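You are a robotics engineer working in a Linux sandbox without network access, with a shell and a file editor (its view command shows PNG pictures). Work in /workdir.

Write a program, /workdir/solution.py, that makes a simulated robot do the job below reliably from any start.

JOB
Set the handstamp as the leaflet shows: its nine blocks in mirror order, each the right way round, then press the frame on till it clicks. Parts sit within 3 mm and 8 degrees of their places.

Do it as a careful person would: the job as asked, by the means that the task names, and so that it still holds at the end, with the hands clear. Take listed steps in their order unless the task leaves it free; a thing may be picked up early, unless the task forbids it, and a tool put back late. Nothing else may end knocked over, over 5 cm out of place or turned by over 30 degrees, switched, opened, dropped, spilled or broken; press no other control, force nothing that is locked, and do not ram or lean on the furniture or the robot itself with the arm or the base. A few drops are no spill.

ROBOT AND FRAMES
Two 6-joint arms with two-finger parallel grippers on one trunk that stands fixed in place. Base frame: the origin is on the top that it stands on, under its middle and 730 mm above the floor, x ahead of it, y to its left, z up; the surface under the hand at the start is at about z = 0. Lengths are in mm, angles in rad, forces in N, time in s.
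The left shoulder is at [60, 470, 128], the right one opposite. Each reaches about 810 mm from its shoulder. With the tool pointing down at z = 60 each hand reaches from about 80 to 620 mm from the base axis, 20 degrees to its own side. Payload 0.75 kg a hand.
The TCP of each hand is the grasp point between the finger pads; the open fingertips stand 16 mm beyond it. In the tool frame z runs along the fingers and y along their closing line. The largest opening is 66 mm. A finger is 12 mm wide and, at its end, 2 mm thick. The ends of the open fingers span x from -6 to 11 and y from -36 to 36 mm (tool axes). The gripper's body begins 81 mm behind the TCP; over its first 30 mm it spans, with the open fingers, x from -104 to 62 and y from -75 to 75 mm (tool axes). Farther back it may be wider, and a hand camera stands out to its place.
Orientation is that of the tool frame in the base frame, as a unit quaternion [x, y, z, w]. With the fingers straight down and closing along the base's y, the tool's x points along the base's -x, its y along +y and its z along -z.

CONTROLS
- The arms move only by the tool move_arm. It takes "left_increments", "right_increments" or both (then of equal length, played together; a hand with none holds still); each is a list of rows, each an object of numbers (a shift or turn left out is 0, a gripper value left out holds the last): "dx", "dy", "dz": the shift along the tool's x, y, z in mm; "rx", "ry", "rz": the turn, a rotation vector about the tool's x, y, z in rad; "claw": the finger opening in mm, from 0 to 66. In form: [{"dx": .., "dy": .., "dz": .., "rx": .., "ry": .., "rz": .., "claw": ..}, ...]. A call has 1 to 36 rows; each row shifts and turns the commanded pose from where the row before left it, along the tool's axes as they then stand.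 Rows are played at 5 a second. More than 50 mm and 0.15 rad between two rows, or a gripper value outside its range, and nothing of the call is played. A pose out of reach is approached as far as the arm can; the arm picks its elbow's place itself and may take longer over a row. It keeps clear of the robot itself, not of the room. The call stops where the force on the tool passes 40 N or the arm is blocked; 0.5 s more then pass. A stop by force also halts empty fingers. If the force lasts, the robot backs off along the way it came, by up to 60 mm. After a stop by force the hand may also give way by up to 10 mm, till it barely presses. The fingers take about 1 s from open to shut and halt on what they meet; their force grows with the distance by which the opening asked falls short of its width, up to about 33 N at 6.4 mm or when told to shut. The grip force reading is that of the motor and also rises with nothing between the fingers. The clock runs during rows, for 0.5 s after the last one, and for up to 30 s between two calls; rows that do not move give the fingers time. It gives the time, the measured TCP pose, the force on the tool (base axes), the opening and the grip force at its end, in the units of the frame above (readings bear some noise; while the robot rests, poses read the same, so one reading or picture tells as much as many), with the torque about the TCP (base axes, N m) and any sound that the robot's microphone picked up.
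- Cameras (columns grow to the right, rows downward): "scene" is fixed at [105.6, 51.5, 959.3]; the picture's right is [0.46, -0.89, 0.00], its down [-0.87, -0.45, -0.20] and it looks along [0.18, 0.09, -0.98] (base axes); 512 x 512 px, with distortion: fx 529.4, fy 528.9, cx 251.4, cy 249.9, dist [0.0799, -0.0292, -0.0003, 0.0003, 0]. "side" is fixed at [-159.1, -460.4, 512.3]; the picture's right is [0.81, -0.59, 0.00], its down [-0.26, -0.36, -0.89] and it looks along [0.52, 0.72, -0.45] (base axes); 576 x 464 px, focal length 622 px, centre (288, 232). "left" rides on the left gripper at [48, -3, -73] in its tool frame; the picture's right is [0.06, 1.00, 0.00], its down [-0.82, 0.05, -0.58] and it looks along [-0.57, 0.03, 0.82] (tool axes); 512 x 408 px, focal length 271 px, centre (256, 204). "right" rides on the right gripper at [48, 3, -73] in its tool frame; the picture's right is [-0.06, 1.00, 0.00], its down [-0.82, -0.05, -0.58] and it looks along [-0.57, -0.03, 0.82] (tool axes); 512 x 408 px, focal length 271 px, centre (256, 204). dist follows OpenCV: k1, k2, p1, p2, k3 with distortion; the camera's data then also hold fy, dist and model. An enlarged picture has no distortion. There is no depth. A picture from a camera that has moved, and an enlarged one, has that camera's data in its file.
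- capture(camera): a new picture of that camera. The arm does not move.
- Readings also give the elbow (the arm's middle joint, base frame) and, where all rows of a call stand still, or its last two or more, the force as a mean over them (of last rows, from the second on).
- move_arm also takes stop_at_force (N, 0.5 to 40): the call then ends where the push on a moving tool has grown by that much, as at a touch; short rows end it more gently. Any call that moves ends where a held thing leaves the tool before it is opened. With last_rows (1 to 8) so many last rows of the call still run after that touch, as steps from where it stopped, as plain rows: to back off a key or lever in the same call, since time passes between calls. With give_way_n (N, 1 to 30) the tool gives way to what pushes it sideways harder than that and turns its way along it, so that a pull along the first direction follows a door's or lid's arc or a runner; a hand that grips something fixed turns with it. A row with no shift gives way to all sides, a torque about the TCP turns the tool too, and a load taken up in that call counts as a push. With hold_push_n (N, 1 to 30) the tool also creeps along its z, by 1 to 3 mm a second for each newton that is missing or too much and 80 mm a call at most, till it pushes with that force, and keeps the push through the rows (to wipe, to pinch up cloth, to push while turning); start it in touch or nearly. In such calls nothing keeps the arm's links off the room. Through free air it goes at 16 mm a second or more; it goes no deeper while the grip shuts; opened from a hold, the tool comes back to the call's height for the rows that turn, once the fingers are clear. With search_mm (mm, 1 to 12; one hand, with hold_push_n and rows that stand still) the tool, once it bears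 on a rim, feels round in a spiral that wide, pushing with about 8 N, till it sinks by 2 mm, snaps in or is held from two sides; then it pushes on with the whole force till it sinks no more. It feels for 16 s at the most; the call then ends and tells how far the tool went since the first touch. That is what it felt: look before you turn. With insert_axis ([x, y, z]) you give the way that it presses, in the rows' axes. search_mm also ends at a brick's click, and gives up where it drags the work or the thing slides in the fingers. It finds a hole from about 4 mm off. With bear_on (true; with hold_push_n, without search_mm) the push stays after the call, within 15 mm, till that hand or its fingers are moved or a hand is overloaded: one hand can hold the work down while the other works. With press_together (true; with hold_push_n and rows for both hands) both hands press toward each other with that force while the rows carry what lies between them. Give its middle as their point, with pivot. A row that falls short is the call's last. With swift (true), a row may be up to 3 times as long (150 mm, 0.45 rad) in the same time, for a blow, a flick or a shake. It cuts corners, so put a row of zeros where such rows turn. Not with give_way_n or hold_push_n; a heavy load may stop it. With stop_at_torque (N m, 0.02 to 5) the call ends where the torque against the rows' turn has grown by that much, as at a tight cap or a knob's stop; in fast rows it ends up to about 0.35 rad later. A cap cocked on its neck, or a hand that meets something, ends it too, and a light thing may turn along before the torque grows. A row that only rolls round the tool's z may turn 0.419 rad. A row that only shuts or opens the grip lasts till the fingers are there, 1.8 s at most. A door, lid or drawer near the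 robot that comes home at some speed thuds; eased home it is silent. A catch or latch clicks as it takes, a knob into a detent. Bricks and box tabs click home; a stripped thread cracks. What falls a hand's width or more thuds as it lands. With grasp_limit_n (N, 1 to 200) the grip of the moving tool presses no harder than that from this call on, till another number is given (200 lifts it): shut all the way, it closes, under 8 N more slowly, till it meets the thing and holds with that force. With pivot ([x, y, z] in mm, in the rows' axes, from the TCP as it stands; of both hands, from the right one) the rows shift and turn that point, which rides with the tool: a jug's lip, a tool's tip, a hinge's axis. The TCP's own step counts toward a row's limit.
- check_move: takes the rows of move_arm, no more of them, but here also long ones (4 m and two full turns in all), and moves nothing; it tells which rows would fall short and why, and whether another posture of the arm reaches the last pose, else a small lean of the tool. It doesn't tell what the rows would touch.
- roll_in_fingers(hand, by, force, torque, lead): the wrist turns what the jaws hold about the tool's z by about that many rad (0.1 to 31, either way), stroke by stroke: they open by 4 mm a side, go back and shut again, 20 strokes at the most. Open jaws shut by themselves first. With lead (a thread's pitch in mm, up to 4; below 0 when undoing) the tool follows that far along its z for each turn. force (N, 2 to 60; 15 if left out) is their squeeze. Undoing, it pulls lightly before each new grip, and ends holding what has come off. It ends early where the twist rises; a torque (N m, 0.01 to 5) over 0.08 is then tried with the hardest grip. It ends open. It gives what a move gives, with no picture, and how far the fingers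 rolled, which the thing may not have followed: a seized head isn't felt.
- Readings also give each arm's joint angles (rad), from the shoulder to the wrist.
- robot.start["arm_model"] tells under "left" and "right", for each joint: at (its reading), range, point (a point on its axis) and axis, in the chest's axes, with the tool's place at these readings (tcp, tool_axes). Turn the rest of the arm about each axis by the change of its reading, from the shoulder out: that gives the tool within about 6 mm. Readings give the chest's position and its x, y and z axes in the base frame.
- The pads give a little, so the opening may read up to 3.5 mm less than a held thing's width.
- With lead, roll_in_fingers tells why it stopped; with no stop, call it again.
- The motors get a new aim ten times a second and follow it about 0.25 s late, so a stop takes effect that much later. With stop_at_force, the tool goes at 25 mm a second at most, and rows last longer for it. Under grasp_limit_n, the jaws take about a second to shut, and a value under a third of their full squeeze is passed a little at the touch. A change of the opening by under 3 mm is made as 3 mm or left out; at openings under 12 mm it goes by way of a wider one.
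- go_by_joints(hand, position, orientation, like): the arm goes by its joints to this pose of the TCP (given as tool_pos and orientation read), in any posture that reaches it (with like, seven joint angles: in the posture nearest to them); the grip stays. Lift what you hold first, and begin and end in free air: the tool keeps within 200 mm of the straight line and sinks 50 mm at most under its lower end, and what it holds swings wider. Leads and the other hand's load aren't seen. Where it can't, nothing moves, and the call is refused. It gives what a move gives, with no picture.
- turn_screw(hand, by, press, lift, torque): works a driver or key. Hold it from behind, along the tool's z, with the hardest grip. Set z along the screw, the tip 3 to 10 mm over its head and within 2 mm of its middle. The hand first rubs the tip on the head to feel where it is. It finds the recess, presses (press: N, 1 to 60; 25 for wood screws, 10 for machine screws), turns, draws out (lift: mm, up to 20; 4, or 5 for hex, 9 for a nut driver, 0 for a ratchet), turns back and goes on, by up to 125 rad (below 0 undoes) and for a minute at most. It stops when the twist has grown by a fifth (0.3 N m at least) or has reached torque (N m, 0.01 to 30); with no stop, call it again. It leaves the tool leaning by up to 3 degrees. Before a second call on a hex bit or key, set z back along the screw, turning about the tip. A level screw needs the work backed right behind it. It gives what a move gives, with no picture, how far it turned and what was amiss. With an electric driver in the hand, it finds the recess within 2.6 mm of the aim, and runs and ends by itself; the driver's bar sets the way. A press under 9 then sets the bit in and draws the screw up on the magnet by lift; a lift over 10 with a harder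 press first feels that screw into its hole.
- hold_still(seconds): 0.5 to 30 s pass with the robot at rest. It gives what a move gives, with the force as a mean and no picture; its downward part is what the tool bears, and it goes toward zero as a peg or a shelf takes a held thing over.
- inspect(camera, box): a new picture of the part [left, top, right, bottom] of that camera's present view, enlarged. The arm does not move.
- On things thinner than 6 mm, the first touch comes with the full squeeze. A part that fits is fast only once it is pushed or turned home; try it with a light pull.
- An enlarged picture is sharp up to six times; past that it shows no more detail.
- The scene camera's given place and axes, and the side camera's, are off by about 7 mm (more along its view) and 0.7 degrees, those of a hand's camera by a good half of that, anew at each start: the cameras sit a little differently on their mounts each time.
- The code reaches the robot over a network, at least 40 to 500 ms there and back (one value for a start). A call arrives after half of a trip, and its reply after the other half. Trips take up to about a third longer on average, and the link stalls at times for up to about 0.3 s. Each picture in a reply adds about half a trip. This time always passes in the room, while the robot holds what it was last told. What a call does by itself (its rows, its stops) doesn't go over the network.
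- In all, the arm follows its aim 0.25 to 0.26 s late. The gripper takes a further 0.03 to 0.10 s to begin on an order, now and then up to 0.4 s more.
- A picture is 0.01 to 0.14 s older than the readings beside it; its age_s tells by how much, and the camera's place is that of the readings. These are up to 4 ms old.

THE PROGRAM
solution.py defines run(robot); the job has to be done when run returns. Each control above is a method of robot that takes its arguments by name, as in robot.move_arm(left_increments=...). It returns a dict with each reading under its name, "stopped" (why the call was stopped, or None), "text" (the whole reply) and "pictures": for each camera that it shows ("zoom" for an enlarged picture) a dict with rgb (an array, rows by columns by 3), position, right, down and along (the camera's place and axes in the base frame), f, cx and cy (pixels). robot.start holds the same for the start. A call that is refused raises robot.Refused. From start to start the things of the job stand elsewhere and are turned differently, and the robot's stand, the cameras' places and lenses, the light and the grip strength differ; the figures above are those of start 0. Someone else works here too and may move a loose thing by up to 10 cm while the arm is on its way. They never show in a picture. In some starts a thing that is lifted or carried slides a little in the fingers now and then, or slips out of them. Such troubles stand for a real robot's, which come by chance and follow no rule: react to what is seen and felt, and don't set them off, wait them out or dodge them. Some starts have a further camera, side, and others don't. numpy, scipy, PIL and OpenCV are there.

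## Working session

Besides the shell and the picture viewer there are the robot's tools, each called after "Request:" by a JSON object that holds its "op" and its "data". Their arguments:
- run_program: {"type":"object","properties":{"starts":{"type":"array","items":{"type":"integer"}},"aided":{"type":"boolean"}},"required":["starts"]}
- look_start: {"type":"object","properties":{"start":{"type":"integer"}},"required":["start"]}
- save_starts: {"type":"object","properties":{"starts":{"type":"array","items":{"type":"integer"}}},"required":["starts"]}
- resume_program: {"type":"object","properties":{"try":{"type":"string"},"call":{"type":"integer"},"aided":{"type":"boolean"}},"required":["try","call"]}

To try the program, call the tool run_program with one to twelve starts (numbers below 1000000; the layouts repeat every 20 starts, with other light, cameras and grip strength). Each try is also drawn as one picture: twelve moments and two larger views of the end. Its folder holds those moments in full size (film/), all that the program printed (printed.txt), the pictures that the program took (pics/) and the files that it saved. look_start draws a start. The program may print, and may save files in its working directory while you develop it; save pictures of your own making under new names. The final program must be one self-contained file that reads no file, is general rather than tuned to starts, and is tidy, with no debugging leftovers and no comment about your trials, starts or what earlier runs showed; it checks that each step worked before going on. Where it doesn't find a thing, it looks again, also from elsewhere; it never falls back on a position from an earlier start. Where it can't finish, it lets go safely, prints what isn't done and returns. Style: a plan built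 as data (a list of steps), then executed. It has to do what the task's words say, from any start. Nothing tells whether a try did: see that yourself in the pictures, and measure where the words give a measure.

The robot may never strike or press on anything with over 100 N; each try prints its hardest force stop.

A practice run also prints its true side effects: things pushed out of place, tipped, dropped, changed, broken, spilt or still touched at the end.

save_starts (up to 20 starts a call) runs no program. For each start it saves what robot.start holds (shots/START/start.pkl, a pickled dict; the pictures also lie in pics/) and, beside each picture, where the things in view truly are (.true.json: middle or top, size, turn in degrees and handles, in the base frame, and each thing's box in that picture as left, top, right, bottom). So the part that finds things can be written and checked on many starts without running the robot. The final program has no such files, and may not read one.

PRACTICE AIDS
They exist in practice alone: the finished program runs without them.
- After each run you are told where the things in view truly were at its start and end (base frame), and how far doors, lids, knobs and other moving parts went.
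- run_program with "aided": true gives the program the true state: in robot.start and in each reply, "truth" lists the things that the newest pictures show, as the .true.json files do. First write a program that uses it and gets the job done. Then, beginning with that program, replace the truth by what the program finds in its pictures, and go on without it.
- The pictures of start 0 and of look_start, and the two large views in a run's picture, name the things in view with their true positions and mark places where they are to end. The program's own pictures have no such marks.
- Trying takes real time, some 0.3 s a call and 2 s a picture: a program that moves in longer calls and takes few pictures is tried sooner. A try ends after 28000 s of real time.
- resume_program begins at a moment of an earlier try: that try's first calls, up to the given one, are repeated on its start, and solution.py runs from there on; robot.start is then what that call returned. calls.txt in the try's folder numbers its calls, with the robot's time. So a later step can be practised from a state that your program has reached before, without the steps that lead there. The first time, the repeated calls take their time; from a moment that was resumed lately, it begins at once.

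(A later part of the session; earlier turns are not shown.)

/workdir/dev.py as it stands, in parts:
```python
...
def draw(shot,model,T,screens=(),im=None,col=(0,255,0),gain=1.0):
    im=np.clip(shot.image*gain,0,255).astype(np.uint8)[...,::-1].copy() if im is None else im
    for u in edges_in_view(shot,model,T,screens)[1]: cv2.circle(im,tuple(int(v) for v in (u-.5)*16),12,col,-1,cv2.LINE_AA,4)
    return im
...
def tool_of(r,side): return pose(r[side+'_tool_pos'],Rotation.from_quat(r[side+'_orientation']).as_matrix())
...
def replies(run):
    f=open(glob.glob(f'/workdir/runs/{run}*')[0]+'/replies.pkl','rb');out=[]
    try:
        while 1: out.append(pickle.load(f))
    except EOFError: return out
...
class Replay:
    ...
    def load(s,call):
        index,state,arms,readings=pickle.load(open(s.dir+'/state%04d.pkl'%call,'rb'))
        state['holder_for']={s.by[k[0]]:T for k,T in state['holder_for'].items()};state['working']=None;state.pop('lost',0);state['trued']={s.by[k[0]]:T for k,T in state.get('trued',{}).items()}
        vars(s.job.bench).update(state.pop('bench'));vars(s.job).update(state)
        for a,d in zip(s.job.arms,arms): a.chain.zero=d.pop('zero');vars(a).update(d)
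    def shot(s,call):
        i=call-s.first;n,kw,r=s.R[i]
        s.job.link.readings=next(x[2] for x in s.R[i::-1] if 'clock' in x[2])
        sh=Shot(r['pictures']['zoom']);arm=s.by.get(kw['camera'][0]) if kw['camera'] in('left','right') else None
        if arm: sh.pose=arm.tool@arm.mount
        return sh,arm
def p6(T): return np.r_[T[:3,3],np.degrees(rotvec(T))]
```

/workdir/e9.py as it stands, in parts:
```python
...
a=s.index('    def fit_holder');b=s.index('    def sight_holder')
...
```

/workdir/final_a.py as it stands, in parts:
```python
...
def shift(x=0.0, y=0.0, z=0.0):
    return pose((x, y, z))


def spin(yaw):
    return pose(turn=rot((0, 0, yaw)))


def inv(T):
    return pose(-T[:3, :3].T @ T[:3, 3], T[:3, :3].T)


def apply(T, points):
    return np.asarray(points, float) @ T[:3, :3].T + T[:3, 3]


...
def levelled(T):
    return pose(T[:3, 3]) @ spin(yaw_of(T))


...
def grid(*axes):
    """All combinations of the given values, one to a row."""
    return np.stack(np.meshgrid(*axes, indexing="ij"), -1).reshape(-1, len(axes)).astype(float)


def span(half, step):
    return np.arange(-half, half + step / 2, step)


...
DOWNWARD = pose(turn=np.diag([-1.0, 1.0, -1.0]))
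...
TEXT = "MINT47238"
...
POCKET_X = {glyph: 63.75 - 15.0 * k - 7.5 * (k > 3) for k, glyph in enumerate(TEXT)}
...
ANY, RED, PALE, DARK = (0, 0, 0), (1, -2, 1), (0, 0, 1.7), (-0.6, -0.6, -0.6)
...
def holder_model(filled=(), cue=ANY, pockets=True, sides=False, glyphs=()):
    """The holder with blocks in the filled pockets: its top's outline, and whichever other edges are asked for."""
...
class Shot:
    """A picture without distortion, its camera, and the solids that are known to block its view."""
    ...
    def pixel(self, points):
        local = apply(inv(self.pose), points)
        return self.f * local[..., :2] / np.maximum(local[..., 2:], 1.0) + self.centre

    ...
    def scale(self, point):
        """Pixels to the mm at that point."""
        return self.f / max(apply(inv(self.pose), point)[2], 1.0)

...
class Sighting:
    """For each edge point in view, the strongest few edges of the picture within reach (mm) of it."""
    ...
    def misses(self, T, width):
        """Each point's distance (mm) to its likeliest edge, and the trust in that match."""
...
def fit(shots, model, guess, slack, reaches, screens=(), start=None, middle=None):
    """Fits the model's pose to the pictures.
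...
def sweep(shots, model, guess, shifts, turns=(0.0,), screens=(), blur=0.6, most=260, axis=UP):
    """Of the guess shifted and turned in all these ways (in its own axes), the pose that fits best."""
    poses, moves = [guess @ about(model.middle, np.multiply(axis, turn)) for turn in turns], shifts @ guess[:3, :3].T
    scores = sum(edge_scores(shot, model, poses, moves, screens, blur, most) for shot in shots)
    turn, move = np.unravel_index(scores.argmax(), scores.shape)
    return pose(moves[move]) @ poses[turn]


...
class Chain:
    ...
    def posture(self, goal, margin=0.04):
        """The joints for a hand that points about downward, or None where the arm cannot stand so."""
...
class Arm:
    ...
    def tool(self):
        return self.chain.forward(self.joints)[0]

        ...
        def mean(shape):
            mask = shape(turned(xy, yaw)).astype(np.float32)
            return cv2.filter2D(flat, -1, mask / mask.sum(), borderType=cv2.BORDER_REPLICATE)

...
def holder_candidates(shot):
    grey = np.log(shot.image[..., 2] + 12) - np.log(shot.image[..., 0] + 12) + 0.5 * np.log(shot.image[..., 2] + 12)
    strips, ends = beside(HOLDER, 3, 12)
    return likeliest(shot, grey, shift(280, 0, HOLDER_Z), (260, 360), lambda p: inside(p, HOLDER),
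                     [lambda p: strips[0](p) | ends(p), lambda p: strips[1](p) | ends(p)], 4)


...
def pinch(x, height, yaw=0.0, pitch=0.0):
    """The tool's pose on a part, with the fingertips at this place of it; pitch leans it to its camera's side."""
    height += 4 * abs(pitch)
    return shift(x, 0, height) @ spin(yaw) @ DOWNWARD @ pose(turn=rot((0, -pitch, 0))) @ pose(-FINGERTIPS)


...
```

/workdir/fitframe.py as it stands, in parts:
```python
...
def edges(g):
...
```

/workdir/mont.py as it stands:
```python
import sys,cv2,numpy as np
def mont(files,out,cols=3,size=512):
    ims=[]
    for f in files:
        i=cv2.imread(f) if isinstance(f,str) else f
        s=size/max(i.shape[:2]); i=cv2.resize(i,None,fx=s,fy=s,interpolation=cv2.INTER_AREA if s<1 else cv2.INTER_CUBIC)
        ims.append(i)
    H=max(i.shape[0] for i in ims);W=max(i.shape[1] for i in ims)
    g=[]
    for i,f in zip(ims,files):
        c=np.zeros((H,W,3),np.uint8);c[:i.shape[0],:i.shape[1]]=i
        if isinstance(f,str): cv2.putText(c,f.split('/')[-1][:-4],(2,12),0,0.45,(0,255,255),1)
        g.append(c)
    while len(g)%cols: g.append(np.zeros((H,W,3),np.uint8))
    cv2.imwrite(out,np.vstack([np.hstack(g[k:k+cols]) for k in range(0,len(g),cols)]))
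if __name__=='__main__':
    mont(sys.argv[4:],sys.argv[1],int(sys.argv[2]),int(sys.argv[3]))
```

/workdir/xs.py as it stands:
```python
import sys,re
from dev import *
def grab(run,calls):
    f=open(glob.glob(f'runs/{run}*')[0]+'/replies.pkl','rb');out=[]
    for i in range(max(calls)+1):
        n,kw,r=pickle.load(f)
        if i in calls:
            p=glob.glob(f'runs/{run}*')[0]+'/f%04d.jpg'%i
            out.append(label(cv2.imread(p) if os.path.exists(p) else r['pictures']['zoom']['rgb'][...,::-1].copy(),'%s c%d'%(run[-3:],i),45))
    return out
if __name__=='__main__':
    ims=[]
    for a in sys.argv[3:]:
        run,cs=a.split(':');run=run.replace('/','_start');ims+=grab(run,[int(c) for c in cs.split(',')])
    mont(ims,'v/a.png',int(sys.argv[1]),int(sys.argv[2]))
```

```bash
cd /workdir && python3 xs.py 3 480 034/6011:7,8,9,10,11,12; grep -v "approach\|sink\|head pan\|truth" runs/034_start604/log.txt | sed -n 38,52p | cut -c1-200
```

```text
 176.9 c95   gauge r True held [ 0.05  0.03 15.55 -0.69 16.06 -0.25] measure:0.98/1.00/147
 180.4 c97   sight_pocket r 6 off [-1.04  0.83 45.68 -1.46 -0.1   0.65] H [ 65.9  161.79  60.8    2.45  -0.08  -0.51] t_pocket:1.00/1.00/81 t_pocket:1.00/0.00/239
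 185.1 c100   sight_pocket r 3 off [-3.31 -2.12 20.99 -0.51  0.27 -0.03] H [ 68.65 162.94  60.17   2.84   0.11  -0.63] t_pocket:1.00/1.00/81 t_pocket:0.84/0.00/178
 189.9 c103   sight_pocket r 0 off [ 1.85 -1.98  3.27 -0.83 -0.26  0.34] H [ 67.51 163.87  60.22   3.72   0.38  -0.76] t_pocket:1.00/1.00/81 t_pocket:0.94/0.00/211
 196.6 c107   sight_pocket r 0 off [ 0.15  0.25  3.2  -1.72 -0.38  0.16] H [ 67.28 163.45  60.63   5.38   0.74  -0.86] t_pocket:1.00/1.00/81 t_pocket:0.98/0.00/215
 199.2 c109   sight_pocket r 0 off [-0.06 -0.18 -4.42 -2.12 -0.72 -0.01] H [ 67.33 163.71  60.22   5.84   1.04  -0.88] t_pocket:1.00/1.00/81 t_pocket:0.94/0.00/186
 203.3 c111   grip 23 (22.8, 0.1) 
 205.9 c113   sight_block M r 8 d [-0.88  1.03 -0.8   0.69] tip [ 0.56  0.47 39.64 -2.03 14.71 -0.8 ] ht_block:0.88/1.00/122
 205.9 c113 > set_block I
 205.9 c113   plan_block I right [12.  0.  0.] False clear 22.2 
 205.9 c113 SETBACK set_block the pocket of I is out of reach 
 205.9 c113 > let_go
 219.3 c116 > prepare
 219.3 c131   take_stock H [180.16 -22.95 -90.  ] seated M | A[165, 233, -75] 2[276, 205, 90] 3[220, 95, -25] T[186, 173, -125] 7[160, 101, -70] 8[166, -227, -85] N[160, -161, 20] I[235, -142, -45] 4[
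 219.3 c131 > true_arms
```

View /workdir/v/a.png

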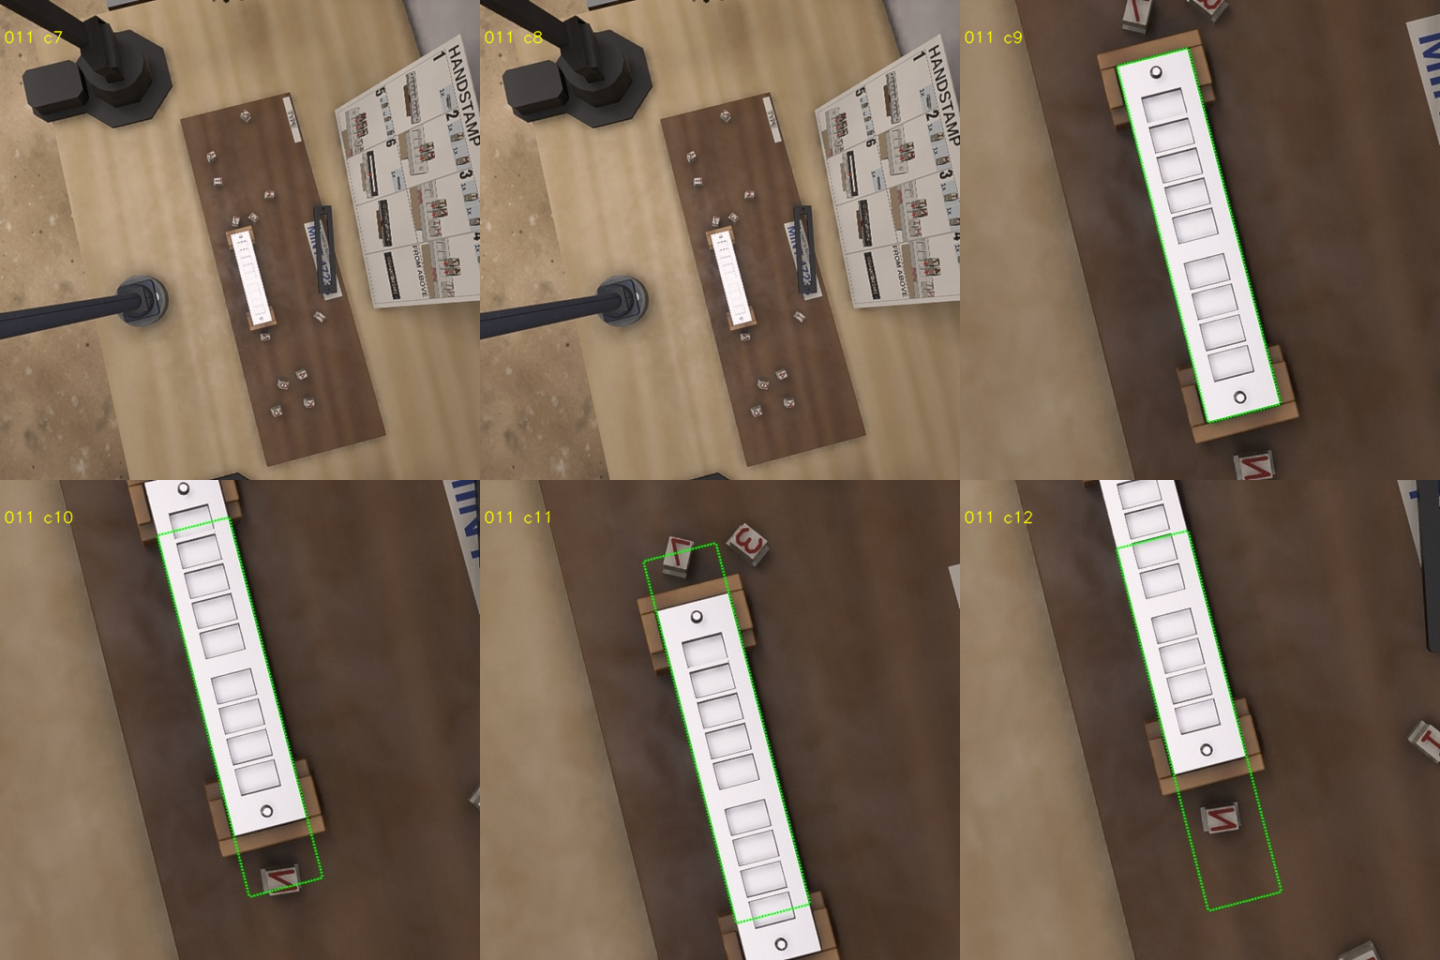

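```bash
cd /workdir && cat > t_hs.py <<'EOF'
from dev import *
f=open('runs/034_start6011/replies.pkl','rb');R=[pickle.load(f) for _ in range(13)]
whole,shot=Shot(R[8][2]['pictures']['zoom']),Shot(R[9][2]['pictures']['zoom'])
print(shot.eye,shot.f,shot.size)
guess=holder_candidates(whole)[0];print(p6(guess))
model=holder_model((),PALE,pockets=False)
rough=sweep([shot],model,guess,grid(span(8,1),span(5,1),(-20,0,20)),span(.04,.02));print(p6(rough))
ims=[]
for reaches in ((2,1.2,0.8),(4,2,1.2,0.8)):
    F=fit([shot],model,rough,(4,4,15,.01,.01,.04),reaches);print(p6(F.pose),F.found)
    s=Sighting(shot,model,F.pose,(),0.8);m,t=s.misses(F.pose,0.3)
    for k,n in enumerate(((0,1),(-1,0),(0,-1),(1,0))):
        sel=(s.edges['a'][:,:2]==n).all(1);print(n,np.median(m[sel]).round(2),np.median(t[sel]).round(2),sel.sum(),s.scale[sel].mean().round(2))
    im=draw(shot,model,F.pose);u=shot.pixel(apply(F.pose,(75,0,0))).astype(int).clip(70,440)
    ims.append(cv2.resize(im[u[1]-70:u[1]+70,u[0]-70:u[0]+70],(560,560),interpolation=cv2.INTER_CUBIC))
mont(ims,'v/a.png',2,560)
EOF
python3 t_hs.py; for d in runs/027* runs/032* runs/024*; do grep -m1 -o "d_holder:[0-9./]*" $d/log.txt; done | cut -c10-13 | sort | tr '\n' ' '
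```

```text
[186.2 -38.9 983.8] 2029.8 [512 512]
[222. -18.  60.   0.   0.  90.]
[222. -17.  60.   0.   0.  90.]
[221.99 -16.56  58.63  -0.19   0.    90.08] 0.6091549295774648
(0, 1) 0.47 0.08 118 2.2
(-1, 0) -0.01 0.97 24 2.23
(0, -1) 0.04 0.82 118 2.2
(1, 0) -0.01 0.96 24 2.18
[221.99 -16.56  58.63  -0.19   0.    90.08] 0.6091549295774648
(0, 1) 0.47 0.08 118 2.2
(-1, 0) -0.01 0.96 24 2.23
(0, -1) 0.04 0.82 118 2.2
(1, 0) -0.01 0.96 24 2.18
0.92 0.99 1.00 1.00 1.00 1.00 1.00 1.00 1.00 1.00 1.00 1.00 1.00 1.00 1.00 1.00 1.00 1.00 1.00 1.00 1.00 1.00 1.00 1.00 1.00 1.00 1.00 1.00 1.00 1.00 1.00 1.00 
```

View /workdir/v/a.png

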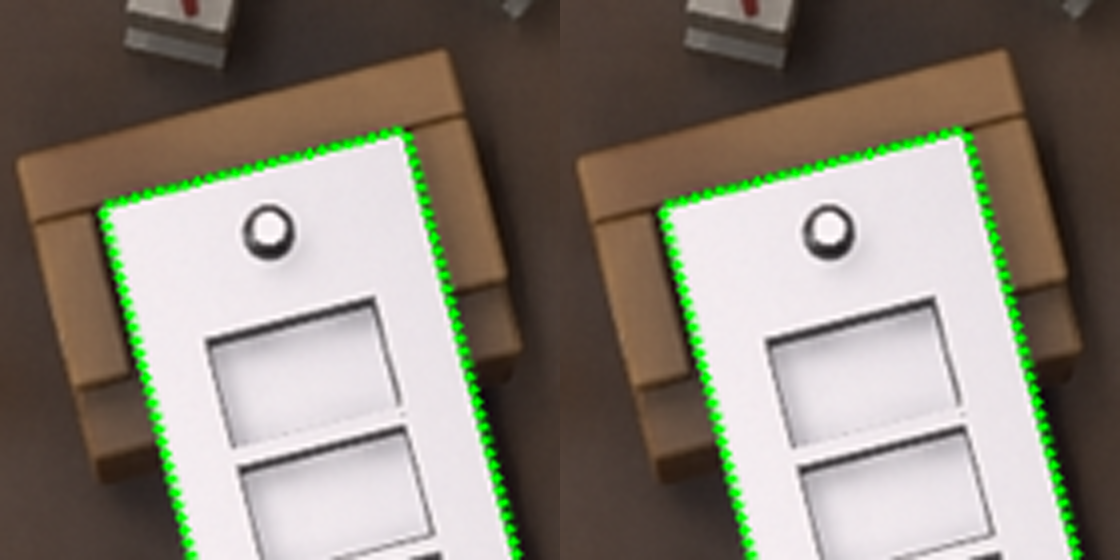

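```bash
cd /workdir && cat > t_re.py <<'EOF'
from dev import *
P=Replay('034_start604');calls=sorted(int(f[-8:-4]) for f in glob.glob(P.dir+'/state*.pkl'));print(calls)
P.load(113);job=P.job
for i in (96,99,102,106,108,110):
    r=P.R[i][2];T=tool_of(r,'right');tr=[t for t in r['truth'] if t['name']=='letter m block'][0]
    job.link.readings=r;a=P.by['r']
    print(i,'read',p6(T@inv(spin(-np.pi/2)@DOWNWARD)),'corr',p6(a.tool@inv(spin(-np.pi/2)@DOWNWARD))[3:],'q',a.joints,tr['centre'],tr.get('tilt'))
for arm in job.arms:
    H=job.holder_for[arm];print(arm.side,p6(spin(np.pi/2)@H),(arm.chain.zero-arm.given.zero).round(3))
    for name,Hh in (('as is',H),('level',levelled(H))):
        for g in TEXT:
            q=[arm.chain.posture(Hh@shift(POCKET_X[g])@pinch(0,12,0,p)) for p in (0.4,0.2,0,-0.13,-0.26,-0.4)]
            print('  ',name,g,' '.join('  -  ' if x is None else '%.3f'%x[0] for x in q))
EOF
python3 t_re.py
```

```text
[0, 7, 23, 45, 113, 116, 131, 146, 161, 176]
96 read [170.8  -80.1  130.7   12.91  -4.3    3.74] corr [15.88 -0.27  0.02] q [ 1.3   0.05  1.86 -0.    0.99  2.8 ] [168.0, -73.0, 118.0] 2
99 read [168.2  -80.6  105.6   13.57  -5.61   3.58] corr [16.45 -1.72 -0.58] q [ 1.31  0.07  1.93 -0.03  0.89  2.84] [166.0, -73.0, 92.0] 3
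102 read [169.1  -84.5   88.1   13.42  -5.94   4.15] corr [16.18 -2.25 -0.27] q [ 1.31  0.09  1.97 -0.04  0.83  2.83] [167.0, -76.0, 75.0] 4
106 read [170.4  -82.5   88.7   13.65  -6.83   3.98] corr [16.43 -3.05 -0.43] q [ 1.31  0.09  1.97 -0.06  0.82  2.85] [169.0, -75.0, 75.0] 4
108 read [170.6  -82.2   80.7   13.66  -6.83   3.9 ] corr [16.41 -3.13 -0.63] q [ 1.31  0.1   1.98 -0.06  0.8   2.85] [169.0, -74.0, 67.0] 4
110 read [170.7  -82.    78.5   13.83  -6.83   3.9 ] corr [16.52 -3.21 -0.64] q [ 1.31  0.11  1.99 -0.06  0.79  2.85] [169.0, -74.0, 65.0] 4
left [ 10.8  159.08  60.1    0.71  -0.27  -0.04] [ 0.   -0.    0.   -0.07 -0.    0.  ]
   as is M 1.369 1.386 1.401   -     -     -  
   as is I 1.363 1.380 1.396 1.405   -     -  
   as is N 1.355 1.374 1.391 1.400 1.408   -  
   as is T 1.348 1.368 1.385 1.395 1.404   -  
   as is 4 1.335 1.358 1.377 1.387 1.397 1.405
   as is 7 1.326 1.350 1.370 1.382 1.392 1.401
   as is 2 1.316 1.342 1.364 1.376 1.386 1.396
   as is 3 1.306 1.333 1.357 1.370 1.381 1.391
   as is 8 1.294 1.324 1.349 1.363 1.375 1.386
   level M 1.364 1.381 1.396   -     -     -  
   level I 1.357 1.375 1.391 1.400   -     -  
   level N 1.350 1.369 1.386 1.395 1.404   -  
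   level T 1.342 1.363 1.380 1.390 1.399   -  
   level 4 1.330 1.352 1.371 1.382 1.392 1.401
   level 7 1.320 1.344 1.365 1.377 1.387 1.397
   level 2 1.310 1.336 1.358 1.371 1.381 1.392
   level 3 1.299 1.327 1.351 1.364 1.376 1.386
   level 8 1.288 1.318 1.343 1.357 1.370 1.381
right [  3.6  164.63  61.43   5.84   1.04  -0.88] [ 0.01  0.01  0.01 -0.09  0.02 -0.02]
   as is M 1.406 1.394 1.376 1.362 1.345 1.323
   as is I 1.410 1.399 1.383 1.370 1.354 1.334
   as is N 1.415 1.404 1.389 1.377 1.362 1.344
   as is T 1.419 1.409 1.395 1.384 1.370 1.352
   as is 4 1.425 1.416 1.403 1.393 1.380 1.365
   as is 7 1.428 1.420 1.408 1.398 1.387 1.372
   as is 2 1.432 1.424 1.413 1.403 1.392 1.379
   as is 3   -   1.428 1.417 1.408 1.398 1.385
   as is 8   -   1.431 1.421 1.413 1.403 1.391
   level M 1.364 1.346 1.323 1.306 1.287 1.263
   level I 1.370 1.353 1.332 1.316 1.298 1.276
   level N 1.375 1.359 1.339 1.324 1.308 1.288
   level T 1.380 1.365 1.347 1.333 1.317 1.299
   level 4 1.387 1.374 1.357 1.344 1.330 1.314
   level 7 1.392 1.379 1.363 1.351 1.338 1.323
   level 2   -   1.384 1.369 1.358 1.345 1.331
   level 3   -   1.389 1.374 1.364 1.352 1.339
   level 8   -   1.393 1.380 1.370 1.359 1.346
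```

```bash
cd /workdir && ls && wc -l src/*.py && cat src/c_fit.py
```

```text
an1.py
an2.py
an3.py
an4.py
an5.py
blind.py
blockfit.pkl
build.py
cal.py
cal_block.py
cal_finger.py
cal_holder.py
debug.py
dev.py
drop.py
e1.py
e2.py
e3.py
e4.py
e5.py
e6.py
e7.py
e8.py
e9.py
ed.py
el.npy
final_a.py
fitblock.py
fitframe.py
fitholder.py
hc
holderfit.pkl
hooks.py
kin.py
lib0.py
mont.py
pics
probe.py
runs
shots
solution.py
src
src_024
src_027
src_030
src_032
st.py
start0
t1.py
t_cue.py
t_el.py
t_fall.py
t_fd.py
t_fe.py
t_ff.py
t_fg.py
t_fh.py
t_fi.py
t_find.py
t_fr.py
t_g.py
t_h.py
t_h2.py
t_hold.py
t_hold2.py
t_hold3.py
t_hs.py
t_plan.py
t_re.py
t_right.py
t_roll.py
t_row.py
t_sb.py
t_sc.py
t_sc2.py
t_scene.py
t_slide.py
t_x.py
v
vis0.py
x_rep.py
xs.py
  116 src/a_geom.py
  285 src/b_models.py
  196 src/c_fit.py
  266 src/d_arm.py
  238 src/e_find.py
  674 src/f_job.py
   36 src/g_plan.py
 1811 total
# ---------------------------------------------------------------- pictures and model fitting


class Shot:
    """A picture without distortion, its camera, and the solids that are known to block its view."""

    def __init__(self, picture):
        self.image = np.asarray(picture["rgb"], np.float32)
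        axes = np.c_[picture["right"], picture["down"], picture["along"]]
        self.pose = pose(picture["position"], Rotation.from_matrix(axes).as_matrix())
        self.f, self.centre = picture["f"], np.array([picture["cx"], picture["cy"]])
        self.size = np.array(self.image.shape[1::-1])
        self.screens = []

    @property
    def eye(self):
        return self.pose[:3, 3]

    def pixel(self, points):
        local = apply(inv(self.pose), points)
        return self.f * local[..., :2] / np.maximum(local[..., 2:], 1.0) + self.centre

    def on_plane(self, pixels, T):
        """Where the rays of these pixels meet the xy plane of pose T, in T's axes."""
        flat = (np.asarray(pixels, float) - self.centre) / self.f
        rays = np.concatenate([flat, np.ones_like(flat[..., :1])], -1) @ (T[:3, :3].T @ self.pose[:3, :3]).T
        eye = apply(inv(T), self.eye)
        return eye - rays * (eye[2] / rays[..., 2:])

    def at_level(self, T, z):
        """The level pose at this height that shows in the same place as T."""
        return shift(*self.on_plane(self.pixel(T[:3, 3]), shift(z=z))[:2], z) @ spin(yaw_of(T))

    def shows(self, pixels, margin=0.0):
        return ((pixels > margin) & (pixels < self.size - margin)).all(-1)

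    def scale(self, point):
        """Pixels to the mm at that point."""
        return self.f / max(apply(inv(self.pose), point)[2], 1.0)

    def read(self, pixels, image=None):
        pixels = (pixels - 0.5).astype(np.float32)
        return cv2.remap(self.image if image is None else image, pixels[..., 0], pixels[..., 1],
                         cv2.INTER_LINEAR, borderMode=cv2.BORDER_REPLICATE)

    def recoloured(self, image):
        other = copy.copy(self)
        other.image = image
        return other

    def hues(self):
        """The picture without its light and shade."""
        return self.recoloured(100 * (self.image + 12) / (self.image[..., :1] + 12))

    def flatten(self, T, xs, ys, image=None):
        """The picture laid on the xy plane of pose T, indexed [x, y], and where it shows that plane."""
        pixels = self.pixel(apply(T, grid(xs, ys, [0]))).reshape(len(xs), len(ys), 2)
        return self.read(pixels, image), self.shows(pixels)


def redness(rgb):
    log = np.log(rgb + 12.0)
    return log[..., 0] - 2 * log[..., 1] + log[..., 2]


def contrast(slope, cue, colour):
    """How strong an edge is, given the slope of the colour from its inside to its outside."""
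    strength = np.where(cue.any(-1), -(slope * cue).sum(-1), np.linalg.norm(slope, axis=-1))
    return np.maximum(strength, 0) / (colour.mean(-1) + 25)


def edges_in_view(shot, model, T, screens=(), margin=3.0):
    """The model's edge points that the picture should show, with their outward ways in the picture."""
    edges, eye = model.edges.copy(), apply(inv(T), shot.eye)
    sight = unit(eye - edges["at"])
    fa, fb = (sight * edges["a"]).sum(1), (sight * edges["b"]).sum(1)
    outline, crease = fa * fb < 0, (fa > 0) & (fb > 0)
    edges["weight"] *= np.where(outline, 1.0, crease * edges["crease"])
    edges["cue"][crease] = ANY
    outward = unit(edges["a"] * abs(fb)[:, None] + edges["b"] * abs(fa)[:, None])
    keep = (edges["weight"] > 0) & ~hidden(eye, edges["at"], placed(np.eye(4), model.solids, -0.05))
    edges["at"] += edges["rounding"][:, None] * (outward - edges["a"] - edges["b"])
    points = apply(T, edges["at"])
    pixels = shot.pixel(points)
    keep &= shot.shows(pixels, margin) & ~hidden(shot.eye, points, [*shot.screens, *screens])
    edges, points, pixels, outward = edges[keep], points[keep], pixels[keep], outward[keep]
    along = shot.pixel(points + 0.5 * edges["way"] @ T[:3, :3].T) - pixels
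    across = unit(along[:, ::-1] * (-1, 1))
    flip = ((shot.pixel(points + 0.5 * outward @ T[:3, :3].T) - pixels) * across).sum(1) < 0
    across[flip] *= -1
    keep = np.linalg.norm(along, axis=1) > 0.08 * shot.scale(apply(T, model.middle))
    return edges[keep], pixels[keep], along[keep], across[keep]


class Sighting:
    """For each edge point in view, the strongest few edges of the picture within reach (mm) of it."""

    def __init__(self, shot, model, T, screens, reach):
        self.shot = shot
        self.edges, self.pixels, along, self.across = edges_in_view(shot, model, T, screens)
        if not len(self.edges):
            return
        depth = apply(inv(shot.pose) @ T, self.edges["at"])[:, 2]
        self.scale = shot.f / depth
        scale = np.median(self.scale)
        steps = span(np.ceil(reach * scale) + 5, 0.5)
        lines = self.pixels[:, None] + self.across[:, None] * steps[:, None]
        colour = np.mean([shot.read(lines + t * along[:, None]) for t in span(1, 0.5)], 0)
        slope = 2 * gaussian_filter1d(colour, 1.5, axis=1, order=1)
        strength = contrast(slope, self.edges["cue"][:, None], colour)
        if model.blend:
            strength = gaussian_filter1d(strength, 2 * max(model.blend * scale, 1.0), axis=1)
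        before, here, after = strength[:, :-2], strength[:, 1:-1], strength[:, 2:]
        peaks = np.where((here > before) & (here >= after) & (abs(steps[1:-1]) < steps[-1] - 2), here, 0)
        exact = steps[1:-1] + 0.25 * (before - after) / np.minimum(before - 2 * here + after, -1e-9)
        best = np.argsort(-peaks, axis=1)[:, :4]
        self.offsets, peaks = np.take_along_axis(exact, best, 1), np.take_along_axis(peaks, best, 1)
        relative = peaks / (peaks[:, :1] + 1e-9)
        self.trust = ((peaks - 0.008) / (peaks + 0.03)).clip(0) * np.sqrt(relative)

    def misses(self, T, width):
        """Each point's distance (mm) to its likeliest edge, and the trust in that match."""
        moved = ((self.shot.pixel(apply(T, self.edges["at"])) - self.pixels) * self.across).sum(1)
        miss = (self.offsets - moved[:, None]) / self.scale[:, None]
        width = np.maximum(width, 0.6 / self.scale)[:, None]
        trust = self.trust / (1 + (miss / width) ** 2) ** 2
        rows, best = np.arange(len(miss)), trust.argmax(1)
        return miss[rows, best], trust[rows, best]

    def rates(self, T, middle):
        """How far each point moves across its edge (mm) for a shift and a turn of the part."""
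        camera = inv(self.shot.pose) @ T
        local = apply(camera, self.edges["at"])
        way = np.c_[self.across, -(self.across * local[:, :2]).sum(1) / local[:, 2]] @ camera[:3, :3]
        return np.c_[way, np.cross(self.edges["at"] - middle, way)]


class Fit:
    """A fitted pose, the share of its edge points that were found, and their number."""

    def __init__(self, T, found=0.0, count=0, red=0.0):
        self.pose, self.found, self.count, self.red = T, found, count, red


def fit(shots, model, guess, slack, reaches, screens=(), start=None, middle=None):
    """Fits the model's pose to the pictures.

    slack holds how far it may plausibly lie from the guess: along and about the model's x, y and z.
    """
    middle = model.middle if middle is None else np.array(middle, float)
    stiffness = np.diag(1 / np.square(slack))
    T = guess if start is None else start
    for reach in reaches:
        sightings = [s for s in (Sighting(shot, model, T, screens, reach) for shot in shots) if len(s.edges)]
        if not sightings:
            return Fit(guess)
        for width in reach * np.array([0.8, 0.6, 0.45, 0.35]):
            off = inv(T) @ guess
            normal, pull = stiffness.copy(), stiffness @ np.r_[apply(off, middle) - middle, rotvec(off)]
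            for s in sightings:
                miss, trust = s.misses(T, width)
                rates = s.rates(T, middle)
                weight = trust * s.edges["weight"] / (0.15 ** 2 + (0.5 / s.scale) ** 2 + (0.3 * width) ** 2)
                normal += rates.T @ (rates * weight[:, None])
                pull += rates.T @ (weight * miss)
            step = np.linalg.solve(normal, pull)
            T = T @ pose(step[:3]) @ about(middle, step[3:])
    found = np.concatenate([s.misses(T, 0.3)[1] for s in sightings]) > 0.15
    red = (np.concatenate([s.edges["cue"] for s in sightings]) == RED).all(1)
    return Fit(T, found.mean(), int(found.sum()), found[red].mean() if red.any() else 0.0)


def edge_scores(shot, model, poses, moves, screens, blur, most):
    """How well the model's edges show at each of these poses, moved in each of these ways."""
    sigma = max(blur * shot.scale(apply(poses[0], model.middle)), 0.8)
    smooth = cv2.GaussianBlur(shot.image, (0, 0), sigma)
    by_row, by_column = (g * sigma for g in np.gradient(smooth, axis=(0, 1)))
    scores = np.zeros((len(poses), len(moves)))
    for T, row in zip(poses, scores):
        edges, _, _, across = edges_in_view(shot, model, T, screens)
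        some = np.linspace(0, len(edges) - 1, min(most, len(edges))).astype(int)
        edges, across = edges[some], across[some].astype(np.float32)
        for part in np.array_split(np.arange(len(moves)), len(moves) // 1500 + 1) if len(edges) else ():
            pixels = shot.pixel(apply(T, edges["at"]) + moves[part, None])
            slope = shot.read(pixels, by_column) * across[:, :1] + shot.read(pixels, by_row) * across[:, 1:]
            strength = contrast(slope, edges["cue"].astype(np.float32), shot.read(pixels, smooth))
            row[part] = (strength / (strength + 0.08) * shot.shows(pixels)).mean(1)
    return scores


def sweep(shots, model, guess, shifts, turns=(0.0,), screens=(), blur=0.6, most=260, axis=UP):
    """Of the guess shifted and turned in all these ways (in its own axes), the pose that fits best."""
    poses, moves = [guess @ about(model.middle, np.multiply(axis, turn)) for turn in turns], shifts @ guess[:3, :3].T
    scores = sum(edge_scores(shot, model, poses, moves, screens, blur, most) for shot in shots)
    turn, move = np.unravel_index(scores.argmax(), scores.shape)
    return pose(moves[move]) @ poses[turn]
```

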